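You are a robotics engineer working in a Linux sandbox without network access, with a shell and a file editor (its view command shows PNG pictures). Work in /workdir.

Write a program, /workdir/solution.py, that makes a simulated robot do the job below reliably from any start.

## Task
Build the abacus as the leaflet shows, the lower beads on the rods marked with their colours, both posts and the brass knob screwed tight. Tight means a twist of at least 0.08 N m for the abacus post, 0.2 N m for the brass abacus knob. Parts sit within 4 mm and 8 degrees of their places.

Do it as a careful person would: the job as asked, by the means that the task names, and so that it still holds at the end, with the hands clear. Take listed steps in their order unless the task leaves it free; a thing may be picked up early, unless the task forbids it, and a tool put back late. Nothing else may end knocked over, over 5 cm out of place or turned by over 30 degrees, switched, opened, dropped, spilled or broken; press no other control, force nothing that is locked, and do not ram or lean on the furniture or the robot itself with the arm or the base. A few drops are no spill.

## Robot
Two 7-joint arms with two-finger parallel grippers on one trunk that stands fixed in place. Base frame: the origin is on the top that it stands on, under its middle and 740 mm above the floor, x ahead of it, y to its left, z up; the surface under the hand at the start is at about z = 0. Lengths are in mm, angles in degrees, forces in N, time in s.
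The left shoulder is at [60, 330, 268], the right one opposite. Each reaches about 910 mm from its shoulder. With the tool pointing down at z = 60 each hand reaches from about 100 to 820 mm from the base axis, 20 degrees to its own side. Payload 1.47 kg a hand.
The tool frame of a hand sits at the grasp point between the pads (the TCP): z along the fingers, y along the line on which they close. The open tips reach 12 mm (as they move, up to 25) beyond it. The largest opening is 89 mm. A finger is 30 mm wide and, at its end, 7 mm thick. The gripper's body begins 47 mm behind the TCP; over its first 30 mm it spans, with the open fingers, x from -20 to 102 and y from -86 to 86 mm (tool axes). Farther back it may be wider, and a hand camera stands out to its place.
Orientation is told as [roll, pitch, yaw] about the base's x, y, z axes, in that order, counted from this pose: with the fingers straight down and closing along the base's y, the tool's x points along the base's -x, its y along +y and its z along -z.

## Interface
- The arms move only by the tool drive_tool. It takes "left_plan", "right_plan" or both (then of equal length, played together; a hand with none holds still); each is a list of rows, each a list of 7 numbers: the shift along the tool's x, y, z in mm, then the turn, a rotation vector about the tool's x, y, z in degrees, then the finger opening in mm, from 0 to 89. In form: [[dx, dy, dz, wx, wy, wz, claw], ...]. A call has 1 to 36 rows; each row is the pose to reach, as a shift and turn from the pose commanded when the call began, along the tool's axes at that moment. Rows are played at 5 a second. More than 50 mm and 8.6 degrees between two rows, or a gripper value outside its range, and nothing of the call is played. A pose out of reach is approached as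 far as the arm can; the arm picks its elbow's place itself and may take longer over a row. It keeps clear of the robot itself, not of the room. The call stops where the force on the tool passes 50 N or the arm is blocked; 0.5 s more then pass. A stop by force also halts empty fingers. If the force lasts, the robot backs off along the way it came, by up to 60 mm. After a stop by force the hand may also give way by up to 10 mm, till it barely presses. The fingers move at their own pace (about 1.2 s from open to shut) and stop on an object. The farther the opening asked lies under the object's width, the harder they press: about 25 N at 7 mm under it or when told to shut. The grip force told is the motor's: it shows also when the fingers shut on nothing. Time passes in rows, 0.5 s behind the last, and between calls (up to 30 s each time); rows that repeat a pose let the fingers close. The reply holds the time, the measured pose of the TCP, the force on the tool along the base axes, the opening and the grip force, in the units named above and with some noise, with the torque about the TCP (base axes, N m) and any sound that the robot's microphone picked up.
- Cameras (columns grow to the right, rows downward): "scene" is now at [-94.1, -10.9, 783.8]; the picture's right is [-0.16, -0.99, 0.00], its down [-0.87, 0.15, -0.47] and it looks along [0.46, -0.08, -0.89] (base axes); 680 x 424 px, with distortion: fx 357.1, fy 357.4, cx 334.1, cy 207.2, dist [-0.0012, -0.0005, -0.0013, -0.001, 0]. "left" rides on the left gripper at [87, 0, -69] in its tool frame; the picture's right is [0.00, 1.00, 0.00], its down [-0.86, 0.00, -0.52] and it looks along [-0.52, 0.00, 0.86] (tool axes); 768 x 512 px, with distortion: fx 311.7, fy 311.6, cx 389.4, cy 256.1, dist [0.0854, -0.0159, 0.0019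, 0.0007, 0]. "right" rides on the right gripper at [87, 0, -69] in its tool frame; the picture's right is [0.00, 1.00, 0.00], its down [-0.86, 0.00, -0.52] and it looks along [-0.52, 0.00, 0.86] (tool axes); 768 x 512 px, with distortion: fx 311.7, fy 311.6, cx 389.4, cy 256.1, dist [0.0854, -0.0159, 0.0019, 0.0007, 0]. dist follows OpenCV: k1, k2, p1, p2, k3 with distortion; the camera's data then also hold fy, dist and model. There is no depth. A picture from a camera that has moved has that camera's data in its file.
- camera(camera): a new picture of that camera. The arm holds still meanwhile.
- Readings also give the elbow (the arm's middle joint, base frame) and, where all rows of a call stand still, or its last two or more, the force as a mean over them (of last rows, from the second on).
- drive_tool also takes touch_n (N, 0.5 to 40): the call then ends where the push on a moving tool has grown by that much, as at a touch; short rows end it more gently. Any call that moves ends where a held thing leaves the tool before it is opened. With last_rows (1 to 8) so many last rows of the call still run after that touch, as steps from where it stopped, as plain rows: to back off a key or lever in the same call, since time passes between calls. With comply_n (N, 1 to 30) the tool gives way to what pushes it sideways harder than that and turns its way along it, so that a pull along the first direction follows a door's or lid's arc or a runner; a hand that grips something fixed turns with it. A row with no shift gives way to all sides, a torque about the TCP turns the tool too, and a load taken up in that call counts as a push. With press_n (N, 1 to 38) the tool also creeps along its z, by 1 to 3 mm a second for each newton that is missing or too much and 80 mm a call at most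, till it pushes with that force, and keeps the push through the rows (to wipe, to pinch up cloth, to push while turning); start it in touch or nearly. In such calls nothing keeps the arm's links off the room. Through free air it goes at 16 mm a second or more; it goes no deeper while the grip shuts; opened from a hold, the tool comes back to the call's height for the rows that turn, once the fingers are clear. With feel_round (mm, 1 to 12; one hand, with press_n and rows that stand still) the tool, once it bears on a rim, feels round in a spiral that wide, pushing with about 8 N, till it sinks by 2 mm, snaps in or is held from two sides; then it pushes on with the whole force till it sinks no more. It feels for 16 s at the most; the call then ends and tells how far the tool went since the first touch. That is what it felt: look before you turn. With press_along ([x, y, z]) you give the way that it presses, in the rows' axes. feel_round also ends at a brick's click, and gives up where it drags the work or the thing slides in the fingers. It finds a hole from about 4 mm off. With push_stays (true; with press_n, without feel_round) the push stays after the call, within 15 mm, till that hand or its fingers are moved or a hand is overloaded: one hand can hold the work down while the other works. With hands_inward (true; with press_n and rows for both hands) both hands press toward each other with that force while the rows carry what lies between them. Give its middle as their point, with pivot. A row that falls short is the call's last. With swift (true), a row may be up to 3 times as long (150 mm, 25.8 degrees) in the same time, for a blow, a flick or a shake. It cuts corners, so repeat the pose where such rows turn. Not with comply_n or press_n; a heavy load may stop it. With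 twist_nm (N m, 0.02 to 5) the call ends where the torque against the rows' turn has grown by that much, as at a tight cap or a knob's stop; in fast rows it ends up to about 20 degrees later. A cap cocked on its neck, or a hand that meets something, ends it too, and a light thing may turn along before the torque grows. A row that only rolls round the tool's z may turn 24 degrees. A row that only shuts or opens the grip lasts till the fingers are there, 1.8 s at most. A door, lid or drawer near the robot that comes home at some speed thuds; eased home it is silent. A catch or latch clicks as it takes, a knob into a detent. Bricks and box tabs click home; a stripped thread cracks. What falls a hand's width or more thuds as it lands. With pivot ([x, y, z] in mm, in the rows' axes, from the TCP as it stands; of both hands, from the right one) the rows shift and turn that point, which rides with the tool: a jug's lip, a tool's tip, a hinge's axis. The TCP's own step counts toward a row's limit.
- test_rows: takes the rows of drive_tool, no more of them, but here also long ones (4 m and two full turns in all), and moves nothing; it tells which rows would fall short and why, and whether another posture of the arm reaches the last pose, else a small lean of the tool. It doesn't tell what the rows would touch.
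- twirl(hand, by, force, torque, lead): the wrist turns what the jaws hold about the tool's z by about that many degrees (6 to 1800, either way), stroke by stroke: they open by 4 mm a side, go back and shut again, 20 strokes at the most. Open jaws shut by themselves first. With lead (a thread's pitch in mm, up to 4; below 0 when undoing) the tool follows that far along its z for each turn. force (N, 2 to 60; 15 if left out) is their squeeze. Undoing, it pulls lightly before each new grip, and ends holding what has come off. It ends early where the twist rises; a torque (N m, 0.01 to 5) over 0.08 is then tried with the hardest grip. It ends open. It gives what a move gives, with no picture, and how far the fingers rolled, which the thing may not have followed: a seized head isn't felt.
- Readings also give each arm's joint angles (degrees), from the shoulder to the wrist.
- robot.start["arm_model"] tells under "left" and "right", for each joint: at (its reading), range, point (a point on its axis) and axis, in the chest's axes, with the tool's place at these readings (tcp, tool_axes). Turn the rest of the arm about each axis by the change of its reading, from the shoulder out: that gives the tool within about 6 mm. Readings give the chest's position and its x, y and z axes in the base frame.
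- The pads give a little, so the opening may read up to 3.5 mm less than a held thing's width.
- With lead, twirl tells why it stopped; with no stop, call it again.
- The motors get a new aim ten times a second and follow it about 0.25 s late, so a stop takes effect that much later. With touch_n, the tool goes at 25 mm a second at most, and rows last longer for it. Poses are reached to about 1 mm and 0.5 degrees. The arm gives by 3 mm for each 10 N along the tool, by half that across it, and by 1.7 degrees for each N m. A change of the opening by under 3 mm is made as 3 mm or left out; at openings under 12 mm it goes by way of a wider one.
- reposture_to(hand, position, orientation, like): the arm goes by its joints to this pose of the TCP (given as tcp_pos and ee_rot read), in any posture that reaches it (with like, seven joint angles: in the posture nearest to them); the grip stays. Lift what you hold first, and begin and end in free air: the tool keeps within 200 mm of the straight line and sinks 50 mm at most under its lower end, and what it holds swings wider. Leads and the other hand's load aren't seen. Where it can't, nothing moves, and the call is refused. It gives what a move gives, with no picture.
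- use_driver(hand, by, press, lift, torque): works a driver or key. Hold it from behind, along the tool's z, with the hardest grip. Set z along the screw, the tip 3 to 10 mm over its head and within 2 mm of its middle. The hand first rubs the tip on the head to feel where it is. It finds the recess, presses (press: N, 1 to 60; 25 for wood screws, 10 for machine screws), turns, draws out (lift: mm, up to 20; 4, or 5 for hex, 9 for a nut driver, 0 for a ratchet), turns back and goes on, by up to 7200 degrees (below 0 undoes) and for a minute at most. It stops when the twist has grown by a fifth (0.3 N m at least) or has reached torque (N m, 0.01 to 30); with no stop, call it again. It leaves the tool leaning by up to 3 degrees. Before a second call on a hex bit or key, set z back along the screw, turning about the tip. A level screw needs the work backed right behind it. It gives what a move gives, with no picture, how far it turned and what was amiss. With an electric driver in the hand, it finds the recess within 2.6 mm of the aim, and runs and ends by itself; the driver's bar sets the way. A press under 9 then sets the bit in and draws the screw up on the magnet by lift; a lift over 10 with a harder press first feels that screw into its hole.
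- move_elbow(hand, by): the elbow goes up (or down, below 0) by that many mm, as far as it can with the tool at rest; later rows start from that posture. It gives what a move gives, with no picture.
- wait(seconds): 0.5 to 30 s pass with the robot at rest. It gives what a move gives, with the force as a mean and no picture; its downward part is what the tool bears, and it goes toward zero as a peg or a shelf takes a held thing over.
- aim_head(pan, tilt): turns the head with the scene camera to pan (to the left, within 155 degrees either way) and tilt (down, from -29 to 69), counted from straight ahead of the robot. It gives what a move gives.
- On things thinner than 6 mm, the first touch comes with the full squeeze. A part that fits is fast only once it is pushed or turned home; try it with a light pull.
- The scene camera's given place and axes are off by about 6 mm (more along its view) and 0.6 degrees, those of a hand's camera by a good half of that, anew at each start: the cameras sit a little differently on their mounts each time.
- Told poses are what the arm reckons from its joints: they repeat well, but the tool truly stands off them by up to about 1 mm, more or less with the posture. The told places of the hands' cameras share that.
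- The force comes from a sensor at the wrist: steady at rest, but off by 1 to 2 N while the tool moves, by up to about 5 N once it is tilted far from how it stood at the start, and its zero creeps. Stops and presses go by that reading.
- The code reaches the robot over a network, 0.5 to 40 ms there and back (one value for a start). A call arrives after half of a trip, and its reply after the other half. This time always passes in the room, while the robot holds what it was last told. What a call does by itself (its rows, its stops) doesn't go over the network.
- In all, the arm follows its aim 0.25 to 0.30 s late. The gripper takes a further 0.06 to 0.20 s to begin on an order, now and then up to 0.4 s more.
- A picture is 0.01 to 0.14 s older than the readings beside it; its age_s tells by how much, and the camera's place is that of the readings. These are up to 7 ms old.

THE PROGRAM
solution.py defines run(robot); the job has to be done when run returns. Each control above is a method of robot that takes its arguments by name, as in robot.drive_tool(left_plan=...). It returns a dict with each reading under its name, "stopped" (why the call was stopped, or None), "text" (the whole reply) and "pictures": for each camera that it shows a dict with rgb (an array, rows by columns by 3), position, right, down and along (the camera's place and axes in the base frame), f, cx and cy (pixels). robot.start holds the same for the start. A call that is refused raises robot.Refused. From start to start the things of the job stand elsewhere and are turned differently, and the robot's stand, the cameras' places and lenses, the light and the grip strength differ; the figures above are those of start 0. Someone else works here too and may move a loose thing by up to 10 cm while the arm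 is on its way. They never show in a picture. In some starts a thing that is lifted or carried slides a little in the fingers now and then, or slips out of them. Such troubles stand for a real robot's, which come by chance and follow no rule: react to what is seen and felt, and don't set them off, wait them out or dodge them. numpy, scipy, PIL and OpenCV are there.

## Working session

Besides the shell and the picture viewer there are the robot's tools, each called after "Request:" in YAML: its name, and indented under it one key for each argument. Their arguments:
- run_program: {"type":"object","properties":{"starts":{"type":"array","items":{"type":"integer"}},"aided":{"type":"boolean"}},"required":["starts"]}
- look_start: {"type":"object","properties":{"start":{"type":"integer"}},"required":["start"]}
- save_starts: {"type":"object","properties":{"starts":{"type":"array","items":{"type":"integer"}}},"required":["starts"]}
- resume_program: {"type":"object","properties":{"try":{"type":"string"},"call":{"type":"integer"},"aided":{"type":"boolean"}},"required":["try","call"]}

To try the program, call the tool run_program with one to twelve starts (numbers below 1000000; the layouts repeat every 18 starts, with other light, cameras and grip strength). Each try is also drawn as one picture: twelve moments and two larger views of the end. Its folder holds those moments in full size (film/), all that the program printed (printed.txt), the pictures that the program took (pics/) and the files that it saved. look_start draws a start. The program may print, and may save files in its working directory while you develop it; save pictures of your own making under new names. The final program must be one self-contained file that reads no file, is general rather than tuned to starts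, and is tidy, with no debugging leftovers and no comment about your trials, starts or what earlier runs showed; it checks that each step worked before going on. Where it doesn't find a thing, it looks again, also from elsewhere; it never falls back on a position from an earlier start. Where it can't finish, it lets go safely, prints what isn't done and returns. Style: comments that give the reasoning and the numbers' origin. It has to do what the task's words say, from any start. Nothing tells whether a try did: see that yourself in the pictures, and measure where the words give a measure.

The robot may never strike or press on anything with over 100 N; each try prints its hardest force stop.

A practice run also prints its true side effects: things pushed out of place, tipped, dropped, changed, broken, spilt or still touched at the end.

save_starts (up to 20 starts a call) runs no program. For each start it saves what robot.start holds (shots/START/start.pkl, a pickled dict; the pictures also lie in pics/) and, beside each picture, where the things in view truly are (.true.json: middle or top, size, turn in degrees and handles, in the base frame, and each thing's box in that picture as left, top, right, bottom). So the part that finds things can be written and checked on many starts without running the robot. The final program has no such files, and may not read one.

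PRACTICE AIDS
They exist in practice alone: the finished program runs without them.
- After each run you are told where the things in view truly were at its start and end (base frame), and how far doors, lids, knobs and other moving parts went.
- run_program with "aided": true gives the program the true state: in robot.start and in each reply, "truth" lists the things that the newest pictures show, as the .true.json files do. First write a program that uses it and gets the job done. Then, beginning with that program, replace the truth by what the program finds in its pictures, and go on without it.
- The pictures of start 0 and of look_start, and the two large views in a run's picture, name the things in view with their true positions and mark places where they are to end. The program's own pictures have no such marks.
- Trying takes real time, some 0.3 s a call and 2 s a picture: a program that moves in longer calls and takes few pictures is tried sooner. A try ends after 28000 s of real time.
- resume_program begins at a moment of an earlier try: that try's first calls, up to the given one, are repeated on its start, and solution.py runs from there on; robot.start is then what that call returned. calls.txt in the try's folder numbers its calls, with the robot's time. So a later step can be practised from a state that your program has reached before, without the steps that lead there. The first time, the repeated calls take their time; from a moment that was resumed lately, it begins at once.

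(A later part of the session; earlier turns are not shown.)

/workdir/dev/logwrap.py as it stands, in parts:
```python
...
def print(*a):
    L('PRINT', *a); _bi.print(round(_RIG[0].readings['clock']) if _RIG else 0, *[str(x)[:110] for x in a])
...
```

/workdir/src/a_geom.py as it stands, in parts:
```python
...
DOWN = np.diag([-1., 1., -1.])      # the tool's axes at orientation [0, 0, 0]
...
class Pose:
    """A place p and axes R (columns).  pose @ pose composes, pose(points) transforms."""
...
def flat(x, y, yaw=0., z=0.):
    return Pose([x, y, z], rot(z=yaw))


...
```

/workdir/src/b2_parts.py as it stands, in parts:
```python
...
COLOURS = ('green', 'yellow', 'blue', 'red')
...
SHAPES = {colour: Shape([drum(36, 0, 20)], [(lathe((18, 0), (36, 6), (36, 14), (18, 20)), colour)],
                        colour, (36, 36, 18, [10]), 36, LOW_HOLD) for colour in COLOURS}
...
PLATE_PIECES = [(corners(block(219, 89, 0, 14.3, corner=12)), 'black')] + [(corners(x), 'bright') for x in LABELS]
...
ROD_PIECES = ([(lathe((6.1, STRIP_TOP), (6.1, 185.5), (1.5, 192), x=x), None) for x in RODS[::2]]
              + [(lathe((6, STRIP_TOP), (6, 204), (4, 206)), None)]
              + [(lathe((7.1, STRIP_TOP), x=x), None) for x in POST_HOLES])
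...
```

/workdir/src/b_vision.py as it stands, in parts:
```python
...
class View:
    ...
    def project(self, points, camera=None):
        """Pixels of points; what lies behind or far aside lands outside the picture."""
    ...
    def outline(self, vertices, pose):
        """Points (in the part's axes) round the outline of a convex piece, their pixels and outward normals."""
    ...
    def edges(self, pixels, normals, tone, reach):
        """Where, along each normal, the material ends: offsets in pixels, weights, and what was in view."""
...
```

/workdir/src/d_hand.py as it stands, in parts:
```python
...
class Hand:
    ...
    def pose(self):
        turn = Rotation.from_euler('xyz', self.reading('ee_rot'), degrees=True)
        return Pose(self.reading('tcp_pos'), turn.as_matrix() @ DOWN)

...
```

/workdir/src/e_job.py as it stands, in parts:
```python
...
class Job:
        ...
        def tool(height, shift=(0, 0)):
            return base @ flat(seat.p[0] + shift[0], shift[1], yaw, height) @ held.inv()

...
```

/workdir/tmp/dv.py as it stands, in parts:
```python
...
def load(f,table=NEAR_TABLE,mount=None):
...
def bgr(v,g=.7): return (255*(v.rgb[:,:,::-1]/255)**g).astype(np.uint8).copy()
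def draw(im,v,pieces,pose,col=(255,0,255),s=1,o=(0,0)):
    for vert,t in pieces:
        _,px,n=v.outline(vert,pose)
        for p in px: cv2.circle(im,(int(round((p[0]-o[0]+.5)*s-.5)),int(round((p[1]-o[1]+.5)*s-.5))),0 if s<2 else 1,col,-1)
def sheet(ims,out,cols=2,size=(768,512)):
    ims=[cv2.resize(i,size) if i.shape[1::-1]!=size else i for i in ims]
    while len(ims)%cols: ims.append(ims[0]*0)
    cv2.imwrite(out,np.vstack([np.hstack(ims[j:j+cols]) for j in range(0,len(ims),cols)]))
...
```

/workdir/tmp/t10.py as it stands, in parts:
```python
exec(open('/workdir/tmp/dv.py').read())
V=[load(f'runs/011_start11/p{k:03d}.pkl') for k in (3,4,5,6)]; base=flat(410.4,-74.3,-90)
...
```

```bash
cd /workdir; cat > tmp/t20.py <<'E'
exec(open('tmp/dv.py').read())
run=sys.argv[1]; ims=[]
for n in sys.argv[2:]:
    v=load(f'runs/{run}/p{int(n):03d}.pkl'); d=v.d; im=bgr(v)
    try: nx=pickle.load(open(f'runs/{run}/p{int(n)+1:03d}.pkl','rb'))
    except: nx=d
    if d['held']:
        h=nx['held'] or d['held']
        draw(im,v,SHAPES[h[0]].pieces,v.tool@Pose(*h[1]),(0,255,0))
    if nx['base']: draw(im,v,PLATE_PIECES+ROD_PIECES,Pose(*nx['base']))
    for k,p,e,ev in nx['loose']: draw(im,v,SHAPES[k].pieces,Pose(*p),(255,255,0))
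    cv2.putText(im,f"{n} {d['by']}",(5,20),0,.7,(255,255,255),2); ims.append(im)
sheet(ims,'tmp/o.png')
E
python3 tmp/t20.py 012_start0 11 12 13 14; grep -n -A22 "best_grip: post" runs/012_start11/log.txt | cut -c1-200 | sed -n 1,80p
```

```text
60:   48.9 best_grip: post [ 529.1 -320.3    9. ][0. 0. 0.] ev 2.1 right cost 3 len 240.0 [ 529.1 -320.3  168. ][ 0.  0. 30.] (0.2s)
61-   57.4   drive_  r [528.9, -320.5, 408.2] [0.0, -0.1, 30.1] g88.7 F[0.2, 0.0, 0.3] q[14, 0, -13, 87, 0, 93, 151]   
62-   58.4   PIC 11 right pick
63-   58.4 observe: 4 shown of 20 (0.2s)
64:   58.4 best_grip: post [ 520.6 -369.2    9. ][0. 0. 0.] ev 1.0 right cost 3 len 240.0 [ 520.6 -369.2  168. ][ 0.  0. 60.] (0.1s)
65-   60.3   drive_  r [520.6, -369.3, 228.3] [-0.1, 0.2, 59.9] g88.7 F[0.0, 0.3, 0.8] q[11, -1, -16, 118, -1, 63, 116]   
66-   61.3   PIC 12 right pick
67-   61.3 observe: 4 shown of 21 (0.3s)
68:   61.3 best_grip: post [ 520.5 -369.     9. ][0. 0. 0.] ev 1.4 right cost 1 len 240.0 [ 520.5 -369.   168. ][ 0.  0. 45.] (0.1s)
69-   61.3   test_rows every row is in reach
70-   64.9   drive_* r [520.0, -369.2, 167.8] [0.4, 0.0, 44.8] g23.9 F[0.0, 0.1, 0.5] q[10, 3, -15, 124, 1, 54, 129]   
71-   66.3   drive_  r [520.1, -369.3, 167.7] [0.3, 0.0, 44.8] g9.7 F[0.2, 0.0, 0.6] q[10, 3, -15, 124, 1, 54, 129]   
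72-   68.2   drive_  r [520.1, -368.9, 408.6] [0.4, 0.1, 44.9] g9.7 F[0.6, 0.3, 0.0] q[9, -1, -14, 88, 0, 93, 130]   
73-   73.5   repost  r [409.1, 2.3, 395.7] [-0.1, -0.2, -34.0] g9.7 F[0.3, 0.1, 0.3] q[30, 3, 14, 86, -1, 91, -102]   
74-   74.5   PIC 13 right measure
75-   74.5     fit measure sup 0.70 step [ 0.2 -0.2 -1.2 -0.   1.   0. ] 
76-   74.5     fit measure sup 0.70 step [ 0.1 -0.  -0.8 -0.   0.4  0. ] 
77-   74.5 fit_base: 0.93 (0.0s)
78-   74.5 find_base: True [409.7 -79.7   0. ][  0.    0.  -89.9] (0.0s)
79-   74.5 measure: True held [ -0.9  -0.2 160.8][-0.   1.4 -0. ] (0.1s)
80-   75.8   drive_  r [409.1, 2.8, 292.1] [0.1, 0.0, -34.0] g9.7 F[0.1, 0.2, 0.3] q[30, 1, 14, 106, 0, 74, -102]   
81-   76.8   PIC 14 right measure
82-   76.8     fit measure sup 0.56 step [ 0.2  0.1 -1.1  0.  -0.5 -0. ] 
83-   76.8     fit measure sup 0.56 step [ 0.4 -0.  -0.3  0.  -0.2 -0. ] 
84-   76.8 fit_base: 0.92 (0.0s)
85-   76.8 find_base: True [409.3 -79.1   0. ][  0.   0. -90.] (0.0s)
86-   76.8 measure: True held [ -1.4  -0.2 162.3][-0.   0.7 -0. ] (0.1s)
87-   77.8   drive_  r [407.2, 4.4, 206.1] [0.1, -0.4, -34.1] g9.7 F[0.1, 0.3, 0.5] q[30, 4, 14, 117, -2, 60, -101]   
88-   80.4   drive_* r [407.6, 2.7, 184.3] [0.3, -1.0, -33.7] g9.7 F[2.7, -1.0, 2.5] q[30, 5, 14, 119, -2, 56, -100]   
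89-   80.4 insert: post at [-80.    2.3  22.1][ 0.3 -0.3 56.3] (0.0s)
90-   83.9   drive_  r [410.6, 2.9, 183.4] [0.1, -0.9, -153.5] g9.7 F[-1.2, -0.9, 3.8] q[34, 6, 10, 117, -1, 58, 18]   
--
99:  195.0 best_grip: post [ 520.6 -308.6    9. ][0. 0. 0.] ev 0.5 right cost 3 len 240.0 [ 520.6 -308.6  168. ][  0.   0. 165.] (0.1s)
100-  198.1   drive_  r [520.6, -307.7, 408.3] [0.3, -0.1, 165.1] g15.6 F[0.1, 0.5, 0.4] q[3, -1, 0, 88, 0, 93, 18]   
101-  199.1   PIC 16 right pick
102-  199.1 observe: 5 shown of 19 (0.2s)
103:  199.1 best_grip: post [ 520.8 -308.7    9. ][0. 0. 0.] ev 1.0 right cost 3 len 240.0 [ 520.8 -308.7  168. ][  0.   0. 165.] (0.1s)
104-  201.8   drive_  r [522.3, -309.0, 228.5] [-0.1, 0.1, 165.1] g15.6 F[0.0, 0.5, 0.5] q[3, -1, 0, 118, 0, 63, 18]   
105-  202.8   PIC 17 right pick
106-  202.8 observe: 5 shown of 19 (0.2s)
107:  202.8 best_grip: post [ 521.  -309.4    9. ][0. 0. 0.] ev 1.4 right cost 1 len 240.0 [ 521.  -309.4  168. ][  0.   0. 165.] (0.1s)
108-  202.8   test_rows every row is in reach
109-  206.5   drive_* r [520.6, -309.8, 168.5] [-0.1, 0.0, 164.6] g23.6 F[0.1, 0.5, 0.6] q[3, 2, 0, 124, 0, 53, 18]   
110-  207.8   drive_  r [520.6, -309.8, 168.4] [-0.1, 0.0, 164.6] g9.7 F[0.0, 0.6, 0.5] q[3, 2, 0, 124, 0, 53, 18]   
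111-  209.7   drive_  r [519.5, -309.9, 407.5] [0.0, 0.0, 164.6] g9.7 F[0.1, 0.4, -0.3] q[3, -1, 0, 89, 0, 92, 18]   
112-  213.2   repost  r [409.2, -160.3, 397.1] [0.0, -0.1, -34.1] g9.7 F[0.0, 0.4, 0.1] q[26, -16, 0, 106, 0, 90, -120]   
113-  214.2   PIC 18 right measure
114-  214.2     fit measure sup 0.64 step [ 1.2 -0.1 -1.7  0.   0.4  0. ] 
115-  214.2     fit measure sup 0.64 step [ 0.4 -0.  -1.2  0.   0.4  0. ] 
116-  214.2 fit_base: 0.93 (0.0s)
117-  214.2 find_base: True [411.8 -78.7   0. ][  0.    0.  -89.2] (0.0s)
118-  214.2 measure: True held [ -1.3  -0.2 162.4][-0.   0.8 -0. ] (0.1s)
119-  215.6   drive_  r [409.1, -159.6, 291.6] [0.2, 0.2, -33.7] g9.7 F[0.2, 0.4, 0.2] q[27, -18, -1, 124, 0, 73, -120]   
120-  216.6   PIC 19 right measure
121-  216.6     fit measure sup 0.58 step [ 0.2  0.1 -0.5  0.   0.1  0. ] 
122-  216.6     fit measure sup 0.60 step [ 0.   0.  -0.3  0.   0.1  0. ] 
123-  216.6 fit_base: 0.95 (0.0s)
124-  216.6 find_base: True [411.4 -78.7   0. ][  0.    0.  -89.1] (0.0s)
125-  216.6 measure: True held [ -1.5  -0.1 163.3][-0.   0.9 -0. ] (0.1s)
126-  217.7   drive_  r [409.8, -157.4, 207.3] [-0.2, -0.8, -33.2] g9.7 F[0.2, 0.4, 0.1] q[27, -14, 0, 135, -1, 59, -120]   
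127-  220.2   drive_* r [409.2, -158.8, 184.4] [-0.1, -1.3, -33.4] g9.7 F[0.8, -2.9, 2.0] q[27, -13, 0, 138, -1, 54, -119]   
128-  220.2 insert: post at [83.3  0.7 21.2][-0.1 -0.4 55.7] (0.0s)
129-  223.8   drive_  r [414.8, -159.2, 184.8] [0.0, -0.9, -153.0] g9.7 F[-4.6, -3.0, 6.5] q[15, -11, 10, 136, 2, 56, -3]   
```

View /workdir/tmp/o.png

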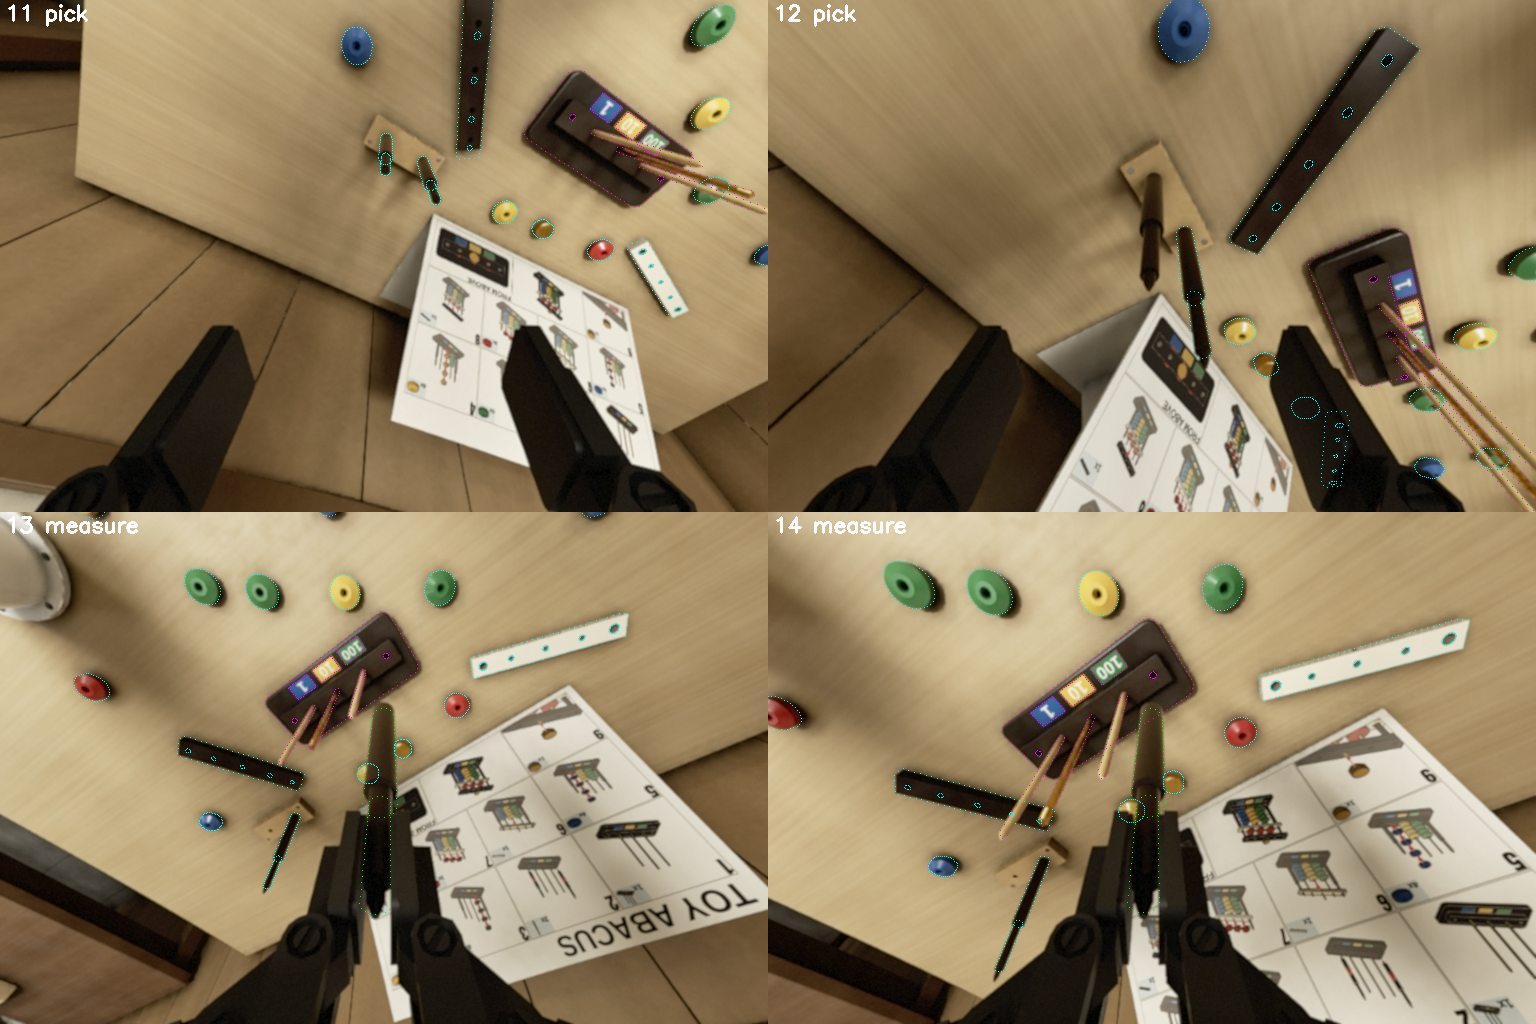

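```bash
cd /workdir; cat > tmp/t21.py <<'E'
exec(open('tmp/dv.py').read())
def crop(v,pose,pieces,s=5,w=70,h=170,col=(0,255,0),zc=90,g=.45):
    c=v.project(pose([0,0,zc])); o=np.round(c-[w/2,h/2]).astype(int)
    im=cv2.copyMakeBorder(bgr(v,g),200,200,200,200,0)[o[1]+200:o[1]+200+h,o[0]+200:o[0]+200+w]
    im=cv2.resize(im,None,fx=s,fy=s,interpolation=cv2.INTER_CUBIC)
    for vert,t in pieces:
        _,px,n=v.outline(vert,pose)
        for p in px: cv2.circle(im,(int(round((p[0]-o[0]+.5)*s-.5)),int(round((p[1]-o[1]+.5)*s-.5))),1,col,-1)
    return im
if __name__=='__main__':
    ims=[]
    for run,n,xy in (('012_start0',12,(520,-369)),('012_start0',12,(520,-309)),('012_start0',14,(520,-309)),('012_start11',17,(520,-309))):
        v=load(f'runs/{run}/p{n:03d}.pkl'); ims.append(crop(v,flat(*xy,0,9),SHAPES['post'].pieces,zc=105))
    v=load('runs/012_start11/p014.pkl'); im=crop(v,v.tool@Pose([0,0,159],DOWN),SHAPES['post'].pieces,s=3,w=110,h=283,zc=115); ims.append(cv2.resize(im,(330,850)))
    cv2.imwrite('tmp/o.png',np.hstack(ims))
E
python3 tmp/t21.py; grep -c . runs/012_start11/printed.txt; python3 -c "
import pickle;d=pickle.load(open('/workdir/runs/012_start11/p014.pkl','rb'));print([t['name'] for t in d['truth']] if d['truth'] else None); print(d['truth'][0])"
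```

```text
10
['toy abacus base', 'green abacus bead', 'green abacus bead', 'green abacus bead', 'green abacus bead', 'yellow abacus bead', 'yellow abacus bead', 'yellow abacus bead', 'yellow abacus bead', 'blue abacus bead', 'blue abacus bead', 'blue abacus bead', 'blue abacus bead', 'red abacus bead', 'red abacus bead', 'red abacus bead']
{'name': 'toy abacus base', 'centre': [410.0, -80.0, 103.0], 'size': [220.0, 90.0, 206.0], 'yaw': -90.0, 'tilt': 0, 'foot_top_z': [0.0, 206.0]}
```

View /workdir/tmp/o.png

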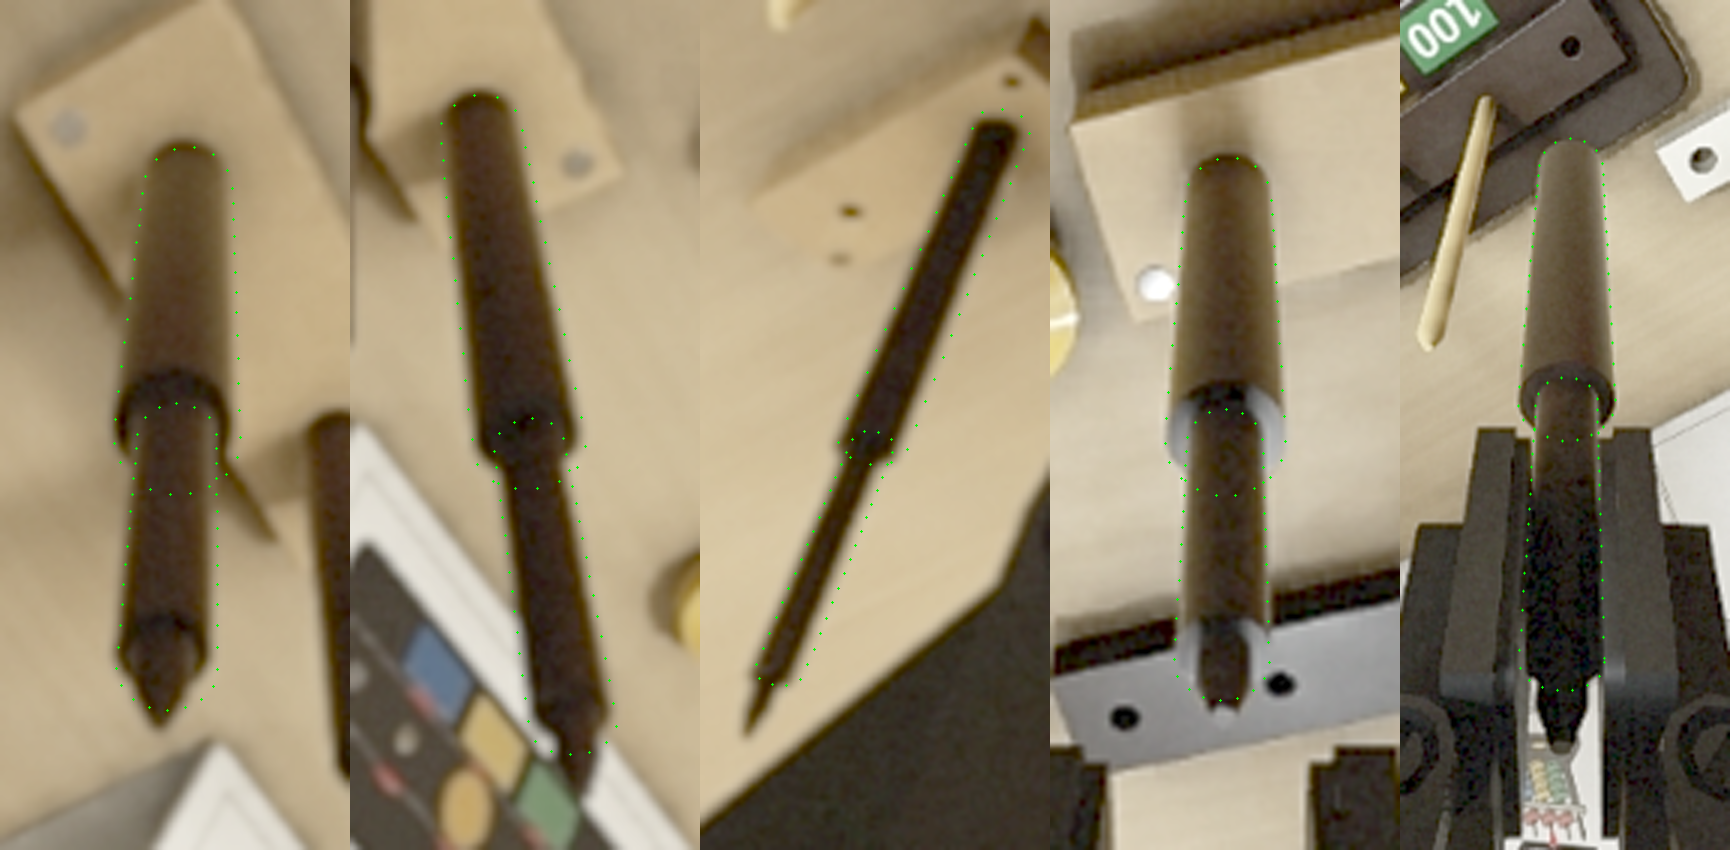

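```bash
cd /workdir; f=runs/012_start11/log.txt; sed -n 89,98p $f | cut -c1-260; sed -n 129,190p $f | cut -c1-200; grep survey: $f | cut -c1-900
```

```text
   80.4 insert: post at [-80.    2.3  22.1][ 0.3 -0.3 56.3] (0.0s)
   83.9   drive_  r [410.6, 2.9, 183.4] [0.1, -0.9, -153.5] g9.7 F[-1.2, -0.9, 3.8] q[34, 6, 10, 117, -1, 58, 18]   
   85.1   drive_  r [411.7, 2.7, 181.4] [0.1, -0.9, -153.6] g17.7 F[0.1, 0.3, 0.5] q[34, 6, 10, 117, -1, 57, 18]   
   85.8   drive_  r [411.5, 1.4, 181.5] [0.1, 0.2, -154.1] g17.7 F[0.1, 0.4, 0.5] q[34, 5, 10, 119, -1, 56, 18]   
  146.6   twirl  r [409.9, 2.9, 177.3] [-0.2, 0.6, 75.6] g15.6 F[0.1, 0.4, 0.4] q[32, 6, 12, 118, -2, 56, 150] {'fingers rolled': 1030.0, 'strokes': 7}  
  192.0   twirl  r [410.2, 2.4, 176.0] [-0.1, 0.0, -153.0] g15.6 F[0.1, 0.4, 0.3] q[24, 6, 20, 119, -2, 55, 18] {'fingers rolled': 389.0, 'strokes': 5} STOP the twist at the wrist rose to the torque asked for 
  194.0   drive_  r [409.4, 2.1, 395.8] [-0.1, 0.1, -152.9] g15.6 F[-0.2, 0.5, 0.1] q[24, 3, 20, 86, -1, 91, 17]   
  195.0   PIC 15 right is_seated
  195.0     fit is_seated sup 0.67 step [-0.8  0.3 -2.2  0.   0.   0. ] 
  195.0 mount: DONE post [-81.   0.  21.] real 237 (1.5s)
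  223.8   drive_  r [414.8, -159.2, 184.8] [0.0, -0.9, -153.0] g9.7 F[-4.6, -3.0, 6.5] q[15, -11, 10, 136, 2, 56, -3]   
  225.6   drive_  r [413.6, -159.2, 184.7] [-0.1, -0.9, -153.0] g17.7 F[0.0, 0.5, 0.4] q[15, -11, 10, 136, 2, 56, -3]   
  226.3   drive_  r [415.6, -161.3, 178.4] [0.4, 0.2, -153.5] g17.7 F[-0.1, 0.2, 0.4] q[15, -11, 10, 138, 2, 54, -3]   
  287.6   twirl  r [410.4, -160.4, 174.6] [0.0, 0.7, 46.0] g15.6 F[0.3, 0.2, 0.3] q[-2, -12, 27, 138, 7, 54, 155] {'fingers rolled': 1060.0, 'strokes': 7}  
  333.3   twirl  r [409.4, -161.2, 173.3] [-0.1, -0.3, -117.0] g15.6 F[0.1, 0.3, 0.5] q[18, -12, 8, 139, 2, 53, -39] {'fingers rolled': 394.0, 'strokes': 5} STOP the twist at the wrist rose to the tor
  335.2   drive_  r [410.7, -160.6, 397.5] [0.0, -0.2, -117.0] g15.6 F[-0.1, -0.1, 0.4] q[17, -16, 7, 105, 2, 91, -39]   
  336.2   PIC 20 right is_seated
  336.2     fit is_seated sup 0.39 step [-0.4 -2.1  1.8  0.   0.  -0. ] 
  336.2 mount: DONE post [81.  0. 21.] real 404 (1.2s)
  336.2 best_grip: green [544.5  44.3   0. ][0. 0. 0.] ev 6.7 right cost 5 len 240.0 [544.5  44.3  26.5][  0.   0. -45.] (0.4s)
  339.3   drive_  r [544.9, 44.6, 265.8] [-0.1, 0.0, -45.0] g15.6 F[0.9, 0.0, 0.2] q[27, 29, 16, 72, -8, 80, -93]   
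  340.4   PIC 21 right pick
  340.4 observe: 3 shown of 18 (0.1s)
  340.4 best_grip: green [544.5  45.    0. ][0. 0. 0.] ev 7.7 right cost 3 len 240.0 [544.5  45.   26.5][  0.   0. -45.] (0.3s)
  342.4   drive_  r [543.9, 45.1, 86.4] [-0.1, -0.1, -45.1] g15.6 F[0.2, 0.4, 0.3] q[26, 37, 15, 90, -11, 54, -90]   
  343.4   PIC 22 right pick
  343.4 observe: 2 shown of 18 (0.2s)
  343.4 best_grip: green [544.3  45.1   0. ][0. 0. 0.] ev 8.6 right cost 1 len 240.0 [544.3  45.1  26.5][  0.   0. -45.] (0.3s)
  343.4   test_rows every row is in reach
  347.3   drive_* r [544.5, 45.3, 27.1] [-0.2, 0.1, -44.7] g49.6 F[0.3, 0.1, 0.5] q[26, 43, 14, 91, -13, 48, -90]   
  348.4   drive_  r [544.4, 45.2, 27.0] [-0.2, 0.1, -44.7] g34.8 F[0.3, 0.2, 0.6] q[26, 43, 14, 91, -13, 48, -90]   
  350.4   drive_  r [544.2, 45.1, 265.1] [-0.3, 0.2, -44.7] g34.8 F[0.3, 0.4, -0.2] q[25, 30, 18, 72, -9, 80, -93]   
  352.5   drive_  r [411.5, -34.1, 267.9] [0.2, 0.2, -72.3] g34.8 F[0.3, 0.2, 0.3] q[22, -4, 18, 114, 1, 69, -69]   
  353.5   PIC 23 right measure
  353.5     fit measure sup 0.62 step [ 1.4 -0.2 -1.7 -0.   1.1  0. ] 
  353.5     fit measure sup 0.64 step [ 0.3 -0.  -0.4 -0.   0.1 -0. ] 
  353.5 fit_base: 0.84 (0.0s)
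  353.5 find_base: True [408.8 -79.2   0. ][  0.    0.  -89.5] (0.0s)
  353.5 measure: True held [-1.6 -0.2 29.2][0.  1.2 0. ] (0.1s)
  355.1   drive_  r [407.5, -33.8, 246.6] [0.0, -1.2, -72.4] g34.8 F[0.3, 0.2, 0.4] q[22, -3, 18, 117, 0, 66, -67]   
  359.4   drive_* r [408.4, -33.3, 172.4] [0.0, -1.2, -72.4] g34.4 F[0.3, 0.2, 0.5] q[22, 2, 19, 124, -2, 54, -65]   
  359.4 insert: green at [-43.8   0.4 143.2][ 0.  -0.  17.1] (0.0s)
  360.6   drive_  r [408.4, -33.3, 172.4] [0.0, -1.2, -72.4] g45.2 F[0.3, 0.2, 0.5] q[22, 2, 19, 124, -2, 54, -65] {'heard': 'thud'}  
  362.1   drive_  r [407.9, -31.3, 267.8] [0.1, -1.2, -72.4] g45.2 F[0.2, 0.4, 0.4] q[22, -3, 18, 114, 0, 70, -67]   
  363.1   PIC 24 right is_seated
  363.1     fit is_seated sup 0.31 step [-0.3  0.3 -1.1  0.   0.  -0. ] 
  363.1 mount: DONE green [-44.   0.  32.] real 446 (1.7s)
  363.1 best_grip: green [ 323.3 -407.5    0. ][0. 0. 0.] ev 6.6 right cost 4 len 240.0 [ 323.3 -407.5   26.5][  0.   0. 180.] (0.1s)
  366.6   drive_  r [321.5, -407.1, 266.2] [-0.1, 0.1, 179.7] g45.2 F[0.3, 0.5, 0.4] q[-10, -42, -5, 146, -3, 76, -13]   
  367.6   PIC 25 right pick
  367.6 observe: 3 shown of 17 (0.2s)
  367.6 best_grip: green [ 321.6 -408.     0. ][0. 0. 0.] ev 7.5 right cost 4 len 240.0 [ 321.6 -408.    26.5][  0.   0. 165.] (0.1s)
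  369.3   drive_  r [321.7, -407.2, 86.4] [0.0, -0.4, 164.9] g45.2 F[0.1, 0.6, 0.3] q[-14, -24, -3, 166, -2, 38, 0]   
  370.4   PIC 26 right pick
  370.4 observe: 2 shown of 17 (0.1s)
  370.4 best_grip: green [ 322.3 -408.3    0. ][0. 0. 0.] ev 8.2 right cost 1 len 240.0 [ 322.3 -408.3   26.5][  0.   0. 165.] (0.1s)
  370.4   test_rows every row is in reach
  373.8   drive_* r [322.7, -408.6, 27.0] [0.0, 0.2, 165.0] g50.4 F[0.2, 0.3, 0.4] q[-13, -10, -4, 169, -2, 21, 0]   
  375.1   drive_  r [322.6, -408.6, 26.9] [0.0, 0.2, 165.0] g35.5 F[0.1, 0.3, 0.6] q[-13, -10, -4, 169, -2, 21, 0]   
  377.1   drive_  r [321.2, -408.5, 265.8] [0.1, 0.2, 165.0] g35.5 F[0.1, 0.1, -0.1] q[-14, -42, -2, 146, -2, 76, 0]   
  379.1   repost  r [408.4, -33.7, 266.9] [-0.1, 0.2, -72.2] g35.5 F[0.5, 0.3, 0.6] q[36, -4, 4, 115, 0, 69, -68]   
  380.1   PIC 27 right measure
  380.1     fit measure sup 0.60 step [ 1.2 -0.2 -1.9  0.   1.1  0. ] 
  380.1     fit measure sup 0.63 step [ 0.3  0.  -0.4 -0.   0.   0. ] 
  380.1 fit_base: 0.82 (0.0s)
  380.1 find_base: True [408.9 -79.1   0. ][  0.    0.  -89.5] (0.0s)
  380.1 measure: True held [-2.  -0.1 29.3][-0.   1.1 -0. ] (0.1s)
  381.1   drive_  r [407.8, -32.2, 247.1] [-0.1, -1.3, -72.5] g35.5 F[0.3, 0.1, 0.1] q[37, -2, 4, 116, -1, 67, -66]   
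  385.6   drive_* r [407.9, -33.2, 173.9] [-0.1, -1.3, -72.6] g35.5 F[0.3, -2.3, 1.4] q[36, 2, 5, 124, -2, 55, -66]   
  385.6 insert: green at [-43.4   0.  144.7][-0.1 -0.2 16.9] (0.0s)
  386.8   drive_  r [407.8, -32.6, 173.6] [0.2, -0.9, -72.6] g44.8 F[0.2, 0.0, 0.5] q[36, 2, 5, 125, -1, 54, -66]   
  388.1   drive_  r [407.4, -30.8, 267.0] [0.2, -0.9, -72.6] g44.5 F[0.2, 0.4, 0.8] q[36, -3, 5, 114, -1, 69, -66]   
   48.9 survey: [('yellow', 173, 111, 4.3), ('red', 242, 40, 6.1), ('green', 535, 240, 5.7), ('green', 544, 44, 6.7), ('red', 546, 150, 5.4), ('blue', 314, 71, 6.1), ('blue', 469, 324, 2.7), ('beam', 485, 98, 5.5), ('blue', 318, 264, 3.8), ('red', 371, 144, 5.6), ('rail', 405, -334, 4.5), ('blue', 227, -95, 5.1), ('green', 327, -113, 7.0), ('yellow', 474, -503, 3.5), ('green', 322, -407, 5.4), ('post', 525, -389, 1.6), ('post', 529, -320, 2.1), ('yellow', 507, -255, 5.1), ('knob', 113, -36, 3.8), ('yellow', 183, -333, 2.3), ('post', 520, -368, 0.7), ('rail', 572, -579, 0.4), ('rail', 247, 428, 0.5)] (8.0s)
```

View /workdir/runs/012_start11/film.png

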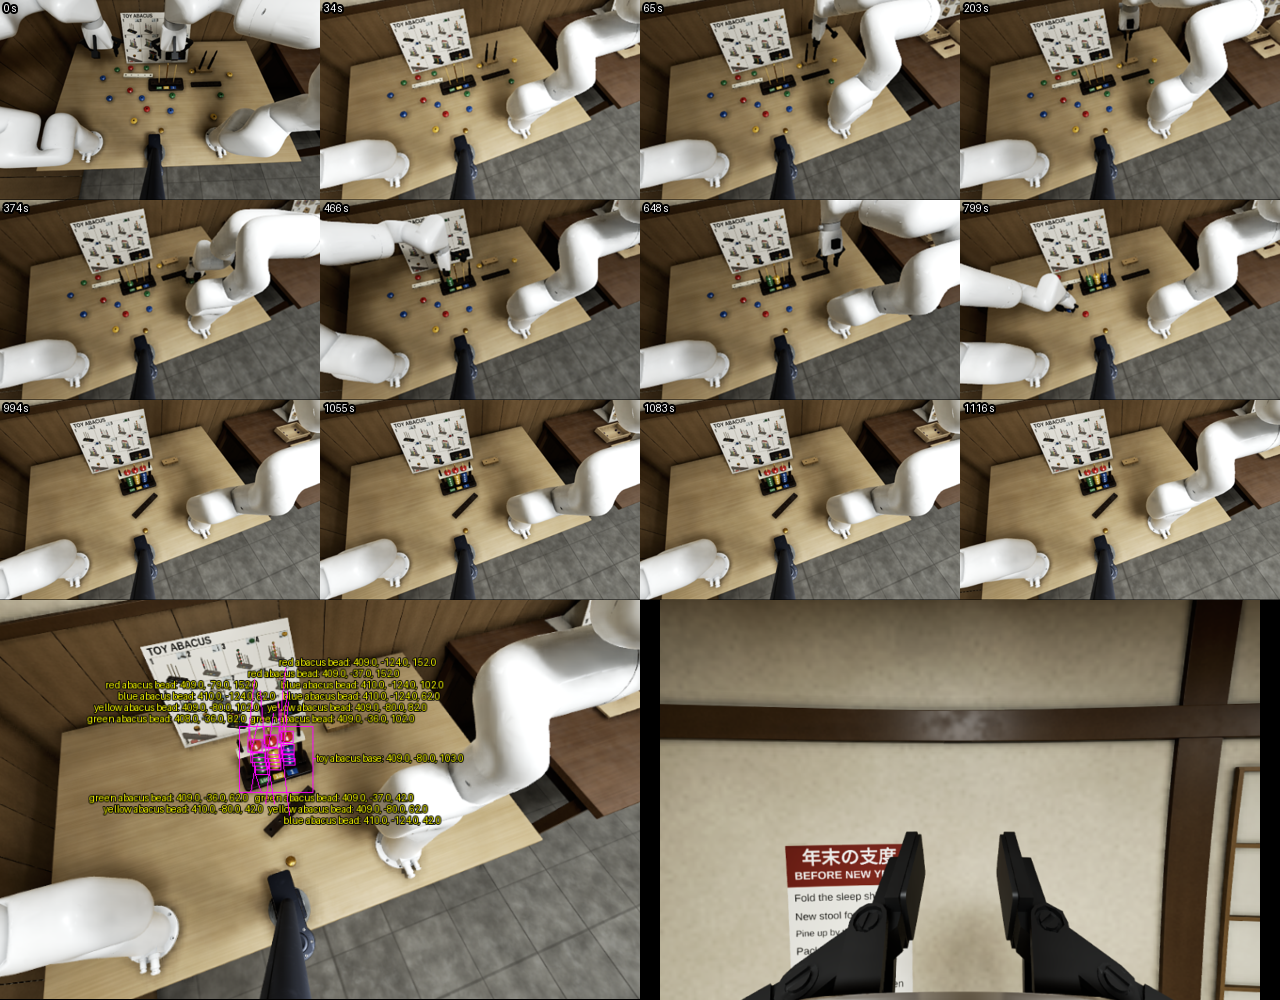

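```bash
cd /workdir; f=runs/012_start11/log.txt; awk '$1>388' $f | grep -E "measure:|insert:|is_seated sup|PRINT|STOP|REFUSED|OFFLIKE|DONE|fit_base: 0\.[0-6]|fall" | cut -c1-150 | awk '$1<990' | cut -c3-110; awk '$1>950 && $1<1030' $f | grep -v "drive_\|observe\|PIC" | cut -c1-220
```

```text
389.1     fit is_seated sup 0.34 step [ 0.2 -0.4  0.4  0.   0.   0. ] 
389.1 mount: DONE green [-44.   0.  52.] real 491 (1.0s)
405.8 measure: True held [-1.  -0.2 29.2][ 0.   1.2 -0. ] (0.1s)
410.6   drive_* r [408.3, -34.1, 192.4] [-0.1, -1.1, -72.5] g35.5 F[0.5, -0.6, 0.7] q[37, 0, 4, 123, -1, 58,
410.6 insert: green at [-43.3   0.2 163.2][-0.1  0.1 17. ] (0.0s)
413.9     fit is_seated sup 0.44 step [ 0.4  0.2  1.4  0.   0.  -0. ] 
413.9 mount: DONE green [-44.   0.  72.] real 528 (0.9s)
457.9 PRINT Trying again: no upright grip on the green part
460.7 measure: True held [-2.1  0.1 29.6][ 0.   0.7 -0. ] (0.1s)
466.1 insert: green at [-45.2   0.2 143.6][ -0.1  -0.2 163.2] (0.0s)
469.4     fit is_seated sup 0.62 step [ 0.2 -0.2  0.   0.   0.   0. ] 
469.4 mount: DONE green [-44.   0.  92.] real 612 (0.2s)
493.2 measure: True held [ 0.2  0.  26.3][ 0.   0.4 -0. ] (0.1s)
498.6 insert: yellow at [  0.3  -0.3 144.1][ -0.1   0.2 146.1] (0.0s)
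502.2     fit is_seated sup 0.90 step [-0.   0.1  0.2  0.   0.   0. ] 
502.2 mount: DONE yellow [ 0.  0. 32.] real 662 (1.6s)
533.6   drive_* r [299.6, -41.2, 27.1] [-0.2, -0.1, 119.9] g35.5 F[0.4, 0.4, 1.4] q[24, 7, 25, 149, -8, 24, 
565.3 measure: True held [ 0.9  0.5 26.5][-0.   0.5 -0. ] (0.1s)
570.5   drive_* l [409.5, -80.1, 180.1] [0.0, -0.7, 56.4] g34.4 F[-1.8, -0.4, -0.6] q[48, 16, 2, 105, -1, 59
570.5 insert: yellow at [  0.2  -0.4 153.6][  0.   -0.2 146.1] (0.0s)
574.2     fit is_seated sup 0.71 step [ 0.1 -0.   0.5  0.   0.   0. ] 
574.2 mount: DONE yellow [ 0.  0. 52.] real 770 (10.6s)
622.8 PRINT Trying again: no upright grip on the yellow part
626.0 measure: True held [-0.  -0.1 27.4][0.  1.4 0. ] (0.1s)
631.1 insert: yellow at [  0.1  -0.7 144.1][-0.3  0.1 34.2] (0.0s)
634.6     fit is_seated sup 0.65 step [0.  0.1 0.5 0.  0.  0. ] 
634.6 mount: DONE yellow [ 0.  0. 72.] real 850 (0.3s)
686.7 measure: True held [ 0.4  0.1 26.6][-0.   0.2  0. ] (0.1s)
692.1 insert: yellow at [  0.2   0.5 143.9][  0.    0.  162.9] (0.0s)
695.6     fit is_seated sup 0.62 step [ 0.2  0.5  0.4  0.   0.  -0. ] 
695.6 mount: DONE yellow [ 0.  0. 92.] real 931 (7.1s)
711.2 measure: True held [-1.1  0.1 28.9][ 0.   1.5 -0. ] (0.1s)
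716.5 insert: blue at [ 43.5   0.  143.3][  0.1  -0.3 163.4] (0.0s)
720.0     fit is_seated sup 0.42 step [-0.3 -0.1  0.4  0.   0.   0. ] 
720.0 mount: DONE blue [44.  0. 32.] real 964 (1.2s)
736.6 measure: True held [-1.5  0.1 29.6][-0.   1.2 -0. ] (0.1s)
741.8 insert: blue at [ 43.5  -0.2 145. ][ -0.2  -0.4 163.1] (0.0s)
745.3     fit is_seated sup 0.33 step [-0.1  0.1  0.4  0.   0.   0. ] 
745.3 mount: DONE blue [44.  0. 52.] real 1001 (0.9s)
763.7 measure: True held [-0.5  0.2 29.1][ 0.   1.3 -0. ] (0.1s)
769.0 insert: blue at [ 43.1   0.1 144.2][  0.3  -0.1 163. ] (0.0s)
772.5     fit is_seated sup 0.42 step [0.2 0.5 0.  0.  0.  0. ] 
772.5 mount: DONE blue [44.  0. 72.] real 1039 (0.7s)
820.5 PRINT Trying again: no upright grip on the blue part
823.5 measure: True held [-2.   0.2 29.8][-0.   0.6  0. ] (0.1s)
828.6 insert: blue at [ 43.8  -0.5 143.7][  0.4  -0.1 163.1] (0.0s)
832.1     fit is_seated sup 0.57 step [ 0.1  0.3  0.5  0.   0.  -0. ] 
832.1 mount: DONE blue [44.  0. 92.] real 1120 (0.2s)
847.4 measure: True held [ 0.4 -0.1 26.4][0.  0.1 0. ] (0.1s)
855.2 insert: beam at [ -0.4   0.1 143.5][   0.    -0.4 -180. ] (0.0s)
858.7     fit is_seated sup 0.72 step [-0.4  0.6  0.5  0.   0.   0.4] 
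858.7 mount: DONE beam [  0.   0. 130.] real 1156 (0.6s)
876.0 measure: True held [-1.9  0.  29.3][-0.  1. -0.] (0.1s)
881.1 insert: red at [-44.8   0.7 143.6][   0.1   -0.  -179.9] (0.0s)
884.6     fit is_seated sup 0.76 step [0.3 0.3 0.  0.  0.  0. ] 
884.6 mount: DONE red [-44.   0. 142.] real 1191 (1.0s)
907.2 measure: True held [-1.8 -0.  28.6][-0.   1.4  0. ] (0.1s)
911.7   drive_* l [409.2, -82.2, 195.2] [-0.3, -1.6, 90.0] g34.4 F[0.5, 0.6, -0.3] q[32, 17, 20, 102, -8, 64
911.7 insert: red at [ -0.8  -0.2 166.6][ -0.3  -0.2 179.7] (0.0s)
915.1     fit is_seated sup 0.87 step [-0.3 -0.2  1.   0.   0.  -0. ] 
915.1 mount: DONE red [  0.   0. 142.] real 1244 (1.6s)
931.3 measure: True held [-0.3  0.  28.1][-0.   1.6 -0. ] (0.1s)
937.4 insert: red at [ 43.6   0.1 143.9][  0.   -0.1 179.9] (0.0s)
940.9     fit is_seated sup 0.81 step [ 0.5  0.  -0.1  0.   0.   0. ] 
940.9 mount: DONE red [ 44.   0. 142.] real 1286 (0.7s)
  952.8   repost  r [404.6, -336.0, 266.0] [0.1, -0.1, 90.0] g45.2 F[0.2, 0.4, 0.9] q[-2, -26, 1, 135, 1, 70, 88]   
  953.8 best_grip: rail [ 405.3 -334.7    0. ][ 0.  0. 90.] ev 9.1 right cost 18 len 240.0 [ 405.3 -334.7   26.5][ 0.  0. 90.] (0.4s)
  956.8 best_grip: rail [ 404.8 -334.9    0. ][ 0.  0. 90.] ev 9.7 right cost 15 len 240.0 [ 404.8 -334.9   26.5][ 0.  0. 90.] (0.4s)
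  956.8   test_rows every row is in reach
  974.4 best_grip: rail [259.8 -80.3   0. ][  0.    0.  120.1] ev 2.0 right cost 4 len 240.0 [259.8 -80.3  26.5][  0.    0.  120.1] (0.5s)
  975.9 best_grip: rail [259.7 -80.    0. ][  0.   0. 120.] ev 2.6 right cost 4 len 240.0 [259.7 -80.   26.5][  0.   0. 120.] (0.5s)
  979.0 best_grip: rail [ 404.4 -310.6    0. ][ 0.   0.  90.1] ev 0.9 right cost 3 len 240.0 [ 404.4 -310.6   26.5][ 0.   0.  90.1] (0.2s)
  982.6 best_grip: None (0.0s)
  985.9   repost  l [318.5, 330.4, 547.4] [0.2, 0.2, 180.0] g44.8 F[0.4, 0.2, 0.2] q[1, -25, -1, 85, 0, 120, 0]   
  988.4   repost  r [317.5, -330.1, 547.3] [-0.2, 0.2, -179.9] g39.5 F[0.2, 0.4, 0.7] q[0, -25, 0, 85, 0, 120, 0]   
  989.9   aim_he  r [317.6, -330.0, 547.2] [-0.2, 0.1, 180.0] g39.5 F[0.2, 0.4, 0.7] q[0, -25, 0, 85, 0, 120, 0]   
  992.6   aim_he  r [317.6, -330.0, 547.2] [-0.2, 0.1, 180.0] g39.5 F[0.3, 0.5, 0.6] q[0, -25, 0, 85, 0, 120, 0]   
  993.6 best_grip: rail [268.2 -79.2   0. ][  0.    0.  119.3] ev 1.0 left cost 7 len 240.0 [268.2 -79.2  26.5][  0.    0.  119.3] (0.0s)
  993.6 best_grip: rail [268.2 -79.2   0. ][  0.    0.  119.3] ev 1.0 left cost 7 len 240.0 [268.2 -79.2  26.5][  0.    0.  119.3] (0.0s)
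  996.2   repost  r [327.7, -330.4, 1081.2] [-179.9, 65.1, 0.0] g39.5 F[1.4, 1.8, 1.6] q[5, -10, -2, 36, -4, 40, 1]   
  998.1   repost  l [267.8, -79.1, 266.0] [-0.1, -0.3, 119.4] g44.8 F[0.1, 0.5, 0.2] q[60, -3, 3, 114, 0, 69, 2]   
  999.2 best_grip: None (0.0s)
  999.2 PRINT Trying again: no grip on a rail part
 1000.3 best_grip: rail [266.  -78.7   0. ][  0.    0.  120.1] ev 0.5 left cost 3 len 240.0 [266.  -78.7  26.5][  0.    0.  120.1] (0.0s)
 1002.5 best_grip: rail [260.3 -80.6   0. ][  0.   0. 120.] ev 1.1 left cost 3 len 240.0 [260.3 -80.6  26.5][  0.   0. 120.] (0.0s)
 1005.2 best_grip: None (0.0s)
 1009.7   repost  l [317.0, 330.0, 547.3] [0.1, 0.2, 179.8] g44.8 F[0.5, 0.0, -0.2] q[0, -25, 0, 85, 0, 120, 0]   
 1012.1   repost  r [317.0, -329.9, 546.8] [0.1, -0.1, 179.9] g39.5 F[0.0, 0.0, 0.8] q[1, -25, 0, 85, 0, 120, 0]   
 1013.5   aim_he  r [317.7, -330.0, 547.3] [0.1, -0.1, 179.9] g39.5 F[0.1, 0.4, 0.6] q[1, -25, 0, 85, 0, 120, 0]   
 1016.3   aim_he  r [317.7, -330.0, 547.3] [0.1, -0.1, 179.9] g39.5 F[0.2, 0.3, 0.6] q[1, -25, 0, 85, 0, 120, 0]   
 1017.3 best_grip: rail [268.  -79.1   0. ][  0.    0.  119.3] ev 1.0 left cost 7 len 240.0 [268.  -79.1  26.5][  0.    0.  119.3] (0.0s)
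 1017.3 best_grip: rail [268.  -79.1   0. ][  0.    0.  119.3] ev 1.0 left cost 7 len 240.0 [268.  -79.1  26.5][  0.    0.  119.3] (0.0s)
 1019.9   repost  r [327.9, -329.7, 1081.6] [179.7, 64.9, -0.1] g39.5 F[1.1, 1.5, 2.4] q[1, -10, 0, 36, 0, 39, 0]   
 1021.9   repost  l [268.0, -79.6, 266.2] [-0.3, -0.3, 119.4] g44.8 F[0.2, 0.3, 0.0] q[59, -3, 4, 114, 0, 69, 2]   
 1022.9 best_grip: None (0.0s)
 1022.9 PRINT Trying again: no grip on a rail part
 1024.0 best_grip: None (0.0s)
 1026.2   repost  l [317.2, 330.5, 547.7] [0.1, 0.1, -179.9] g44.8 F[0.6, 0.5, 0.2] q[0, -25, 0, 85, 0, 120, 0]   
 1028.6   repost  r [316.9, -329.7, 547.3] [0.0, 0.0, 179.8] g39.5 F[0.2, 0.5, 1.1] q[0, -25, 0, 85, 0, 120, 0]   
```

```bash
cd /workdir; cat > tmp/t22.py <<'E'
exec(open('tmp/dv.py').read())
def crop(v,pose,pieces,s=3,w=150,h=130,col=(255,0,255),zc=10,g=.6):
    c=v.project(pose([0,0,zc])); o=np.round(c-[w/2,h/2]).astype(int)
    im=cv2.copyMakeBorder(bgr(v,g),200,200,200,200,0)[o[1]+200:o[1]+200+h,o[0]+200:o[0]+200+w]
    im=cv2.resize(im,None,fx=s,fy=s,interpolation=cv2.INTER_CUBIC)
    for vert,t in pieces:
        _,px,n=v.outline(vert,pose)
        off,wt,seen=v.edges(px,n,t,5)
        for p,q,ww,sn in zip(px,px+n*off[:,None],wt,seen):
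            f=lambda p:(int(round((p[0]-o[0]+.5)*s-.5)),int(round((p[1]-o[1]+.5)*s-.5)))
            cv2.circle(im,f(p),1,col if sn else (128,128,128),-1)
            if ww>0: cv2.circle(im,f(q),2,(255,255,255) if ww>.5 else (255,200,0),1)
    return im
if __name__=='__main__':
    ims=[];seen={}
    for f in sorted(glob.glob('runs/012_start11/p*.pkl')):
        d=pickle.load(open(f,'rb'))
        if d['by']=='measure' and d['held'][0] in COLOURS and seen.get(d['held'][0],0)<2:
            seen[d['held'][0]]=seen.get(d['held'][0],0)+1
            v=load(f); ims.append(crop(v,v.tool@Pose(*d['held'][1]),SHAPES[d['held'][0]].pieces))
    sheet(ims,'tmp/o.png',4,(450,390))
E
python3 tmp/t22.py
```

```text
(no output)
```

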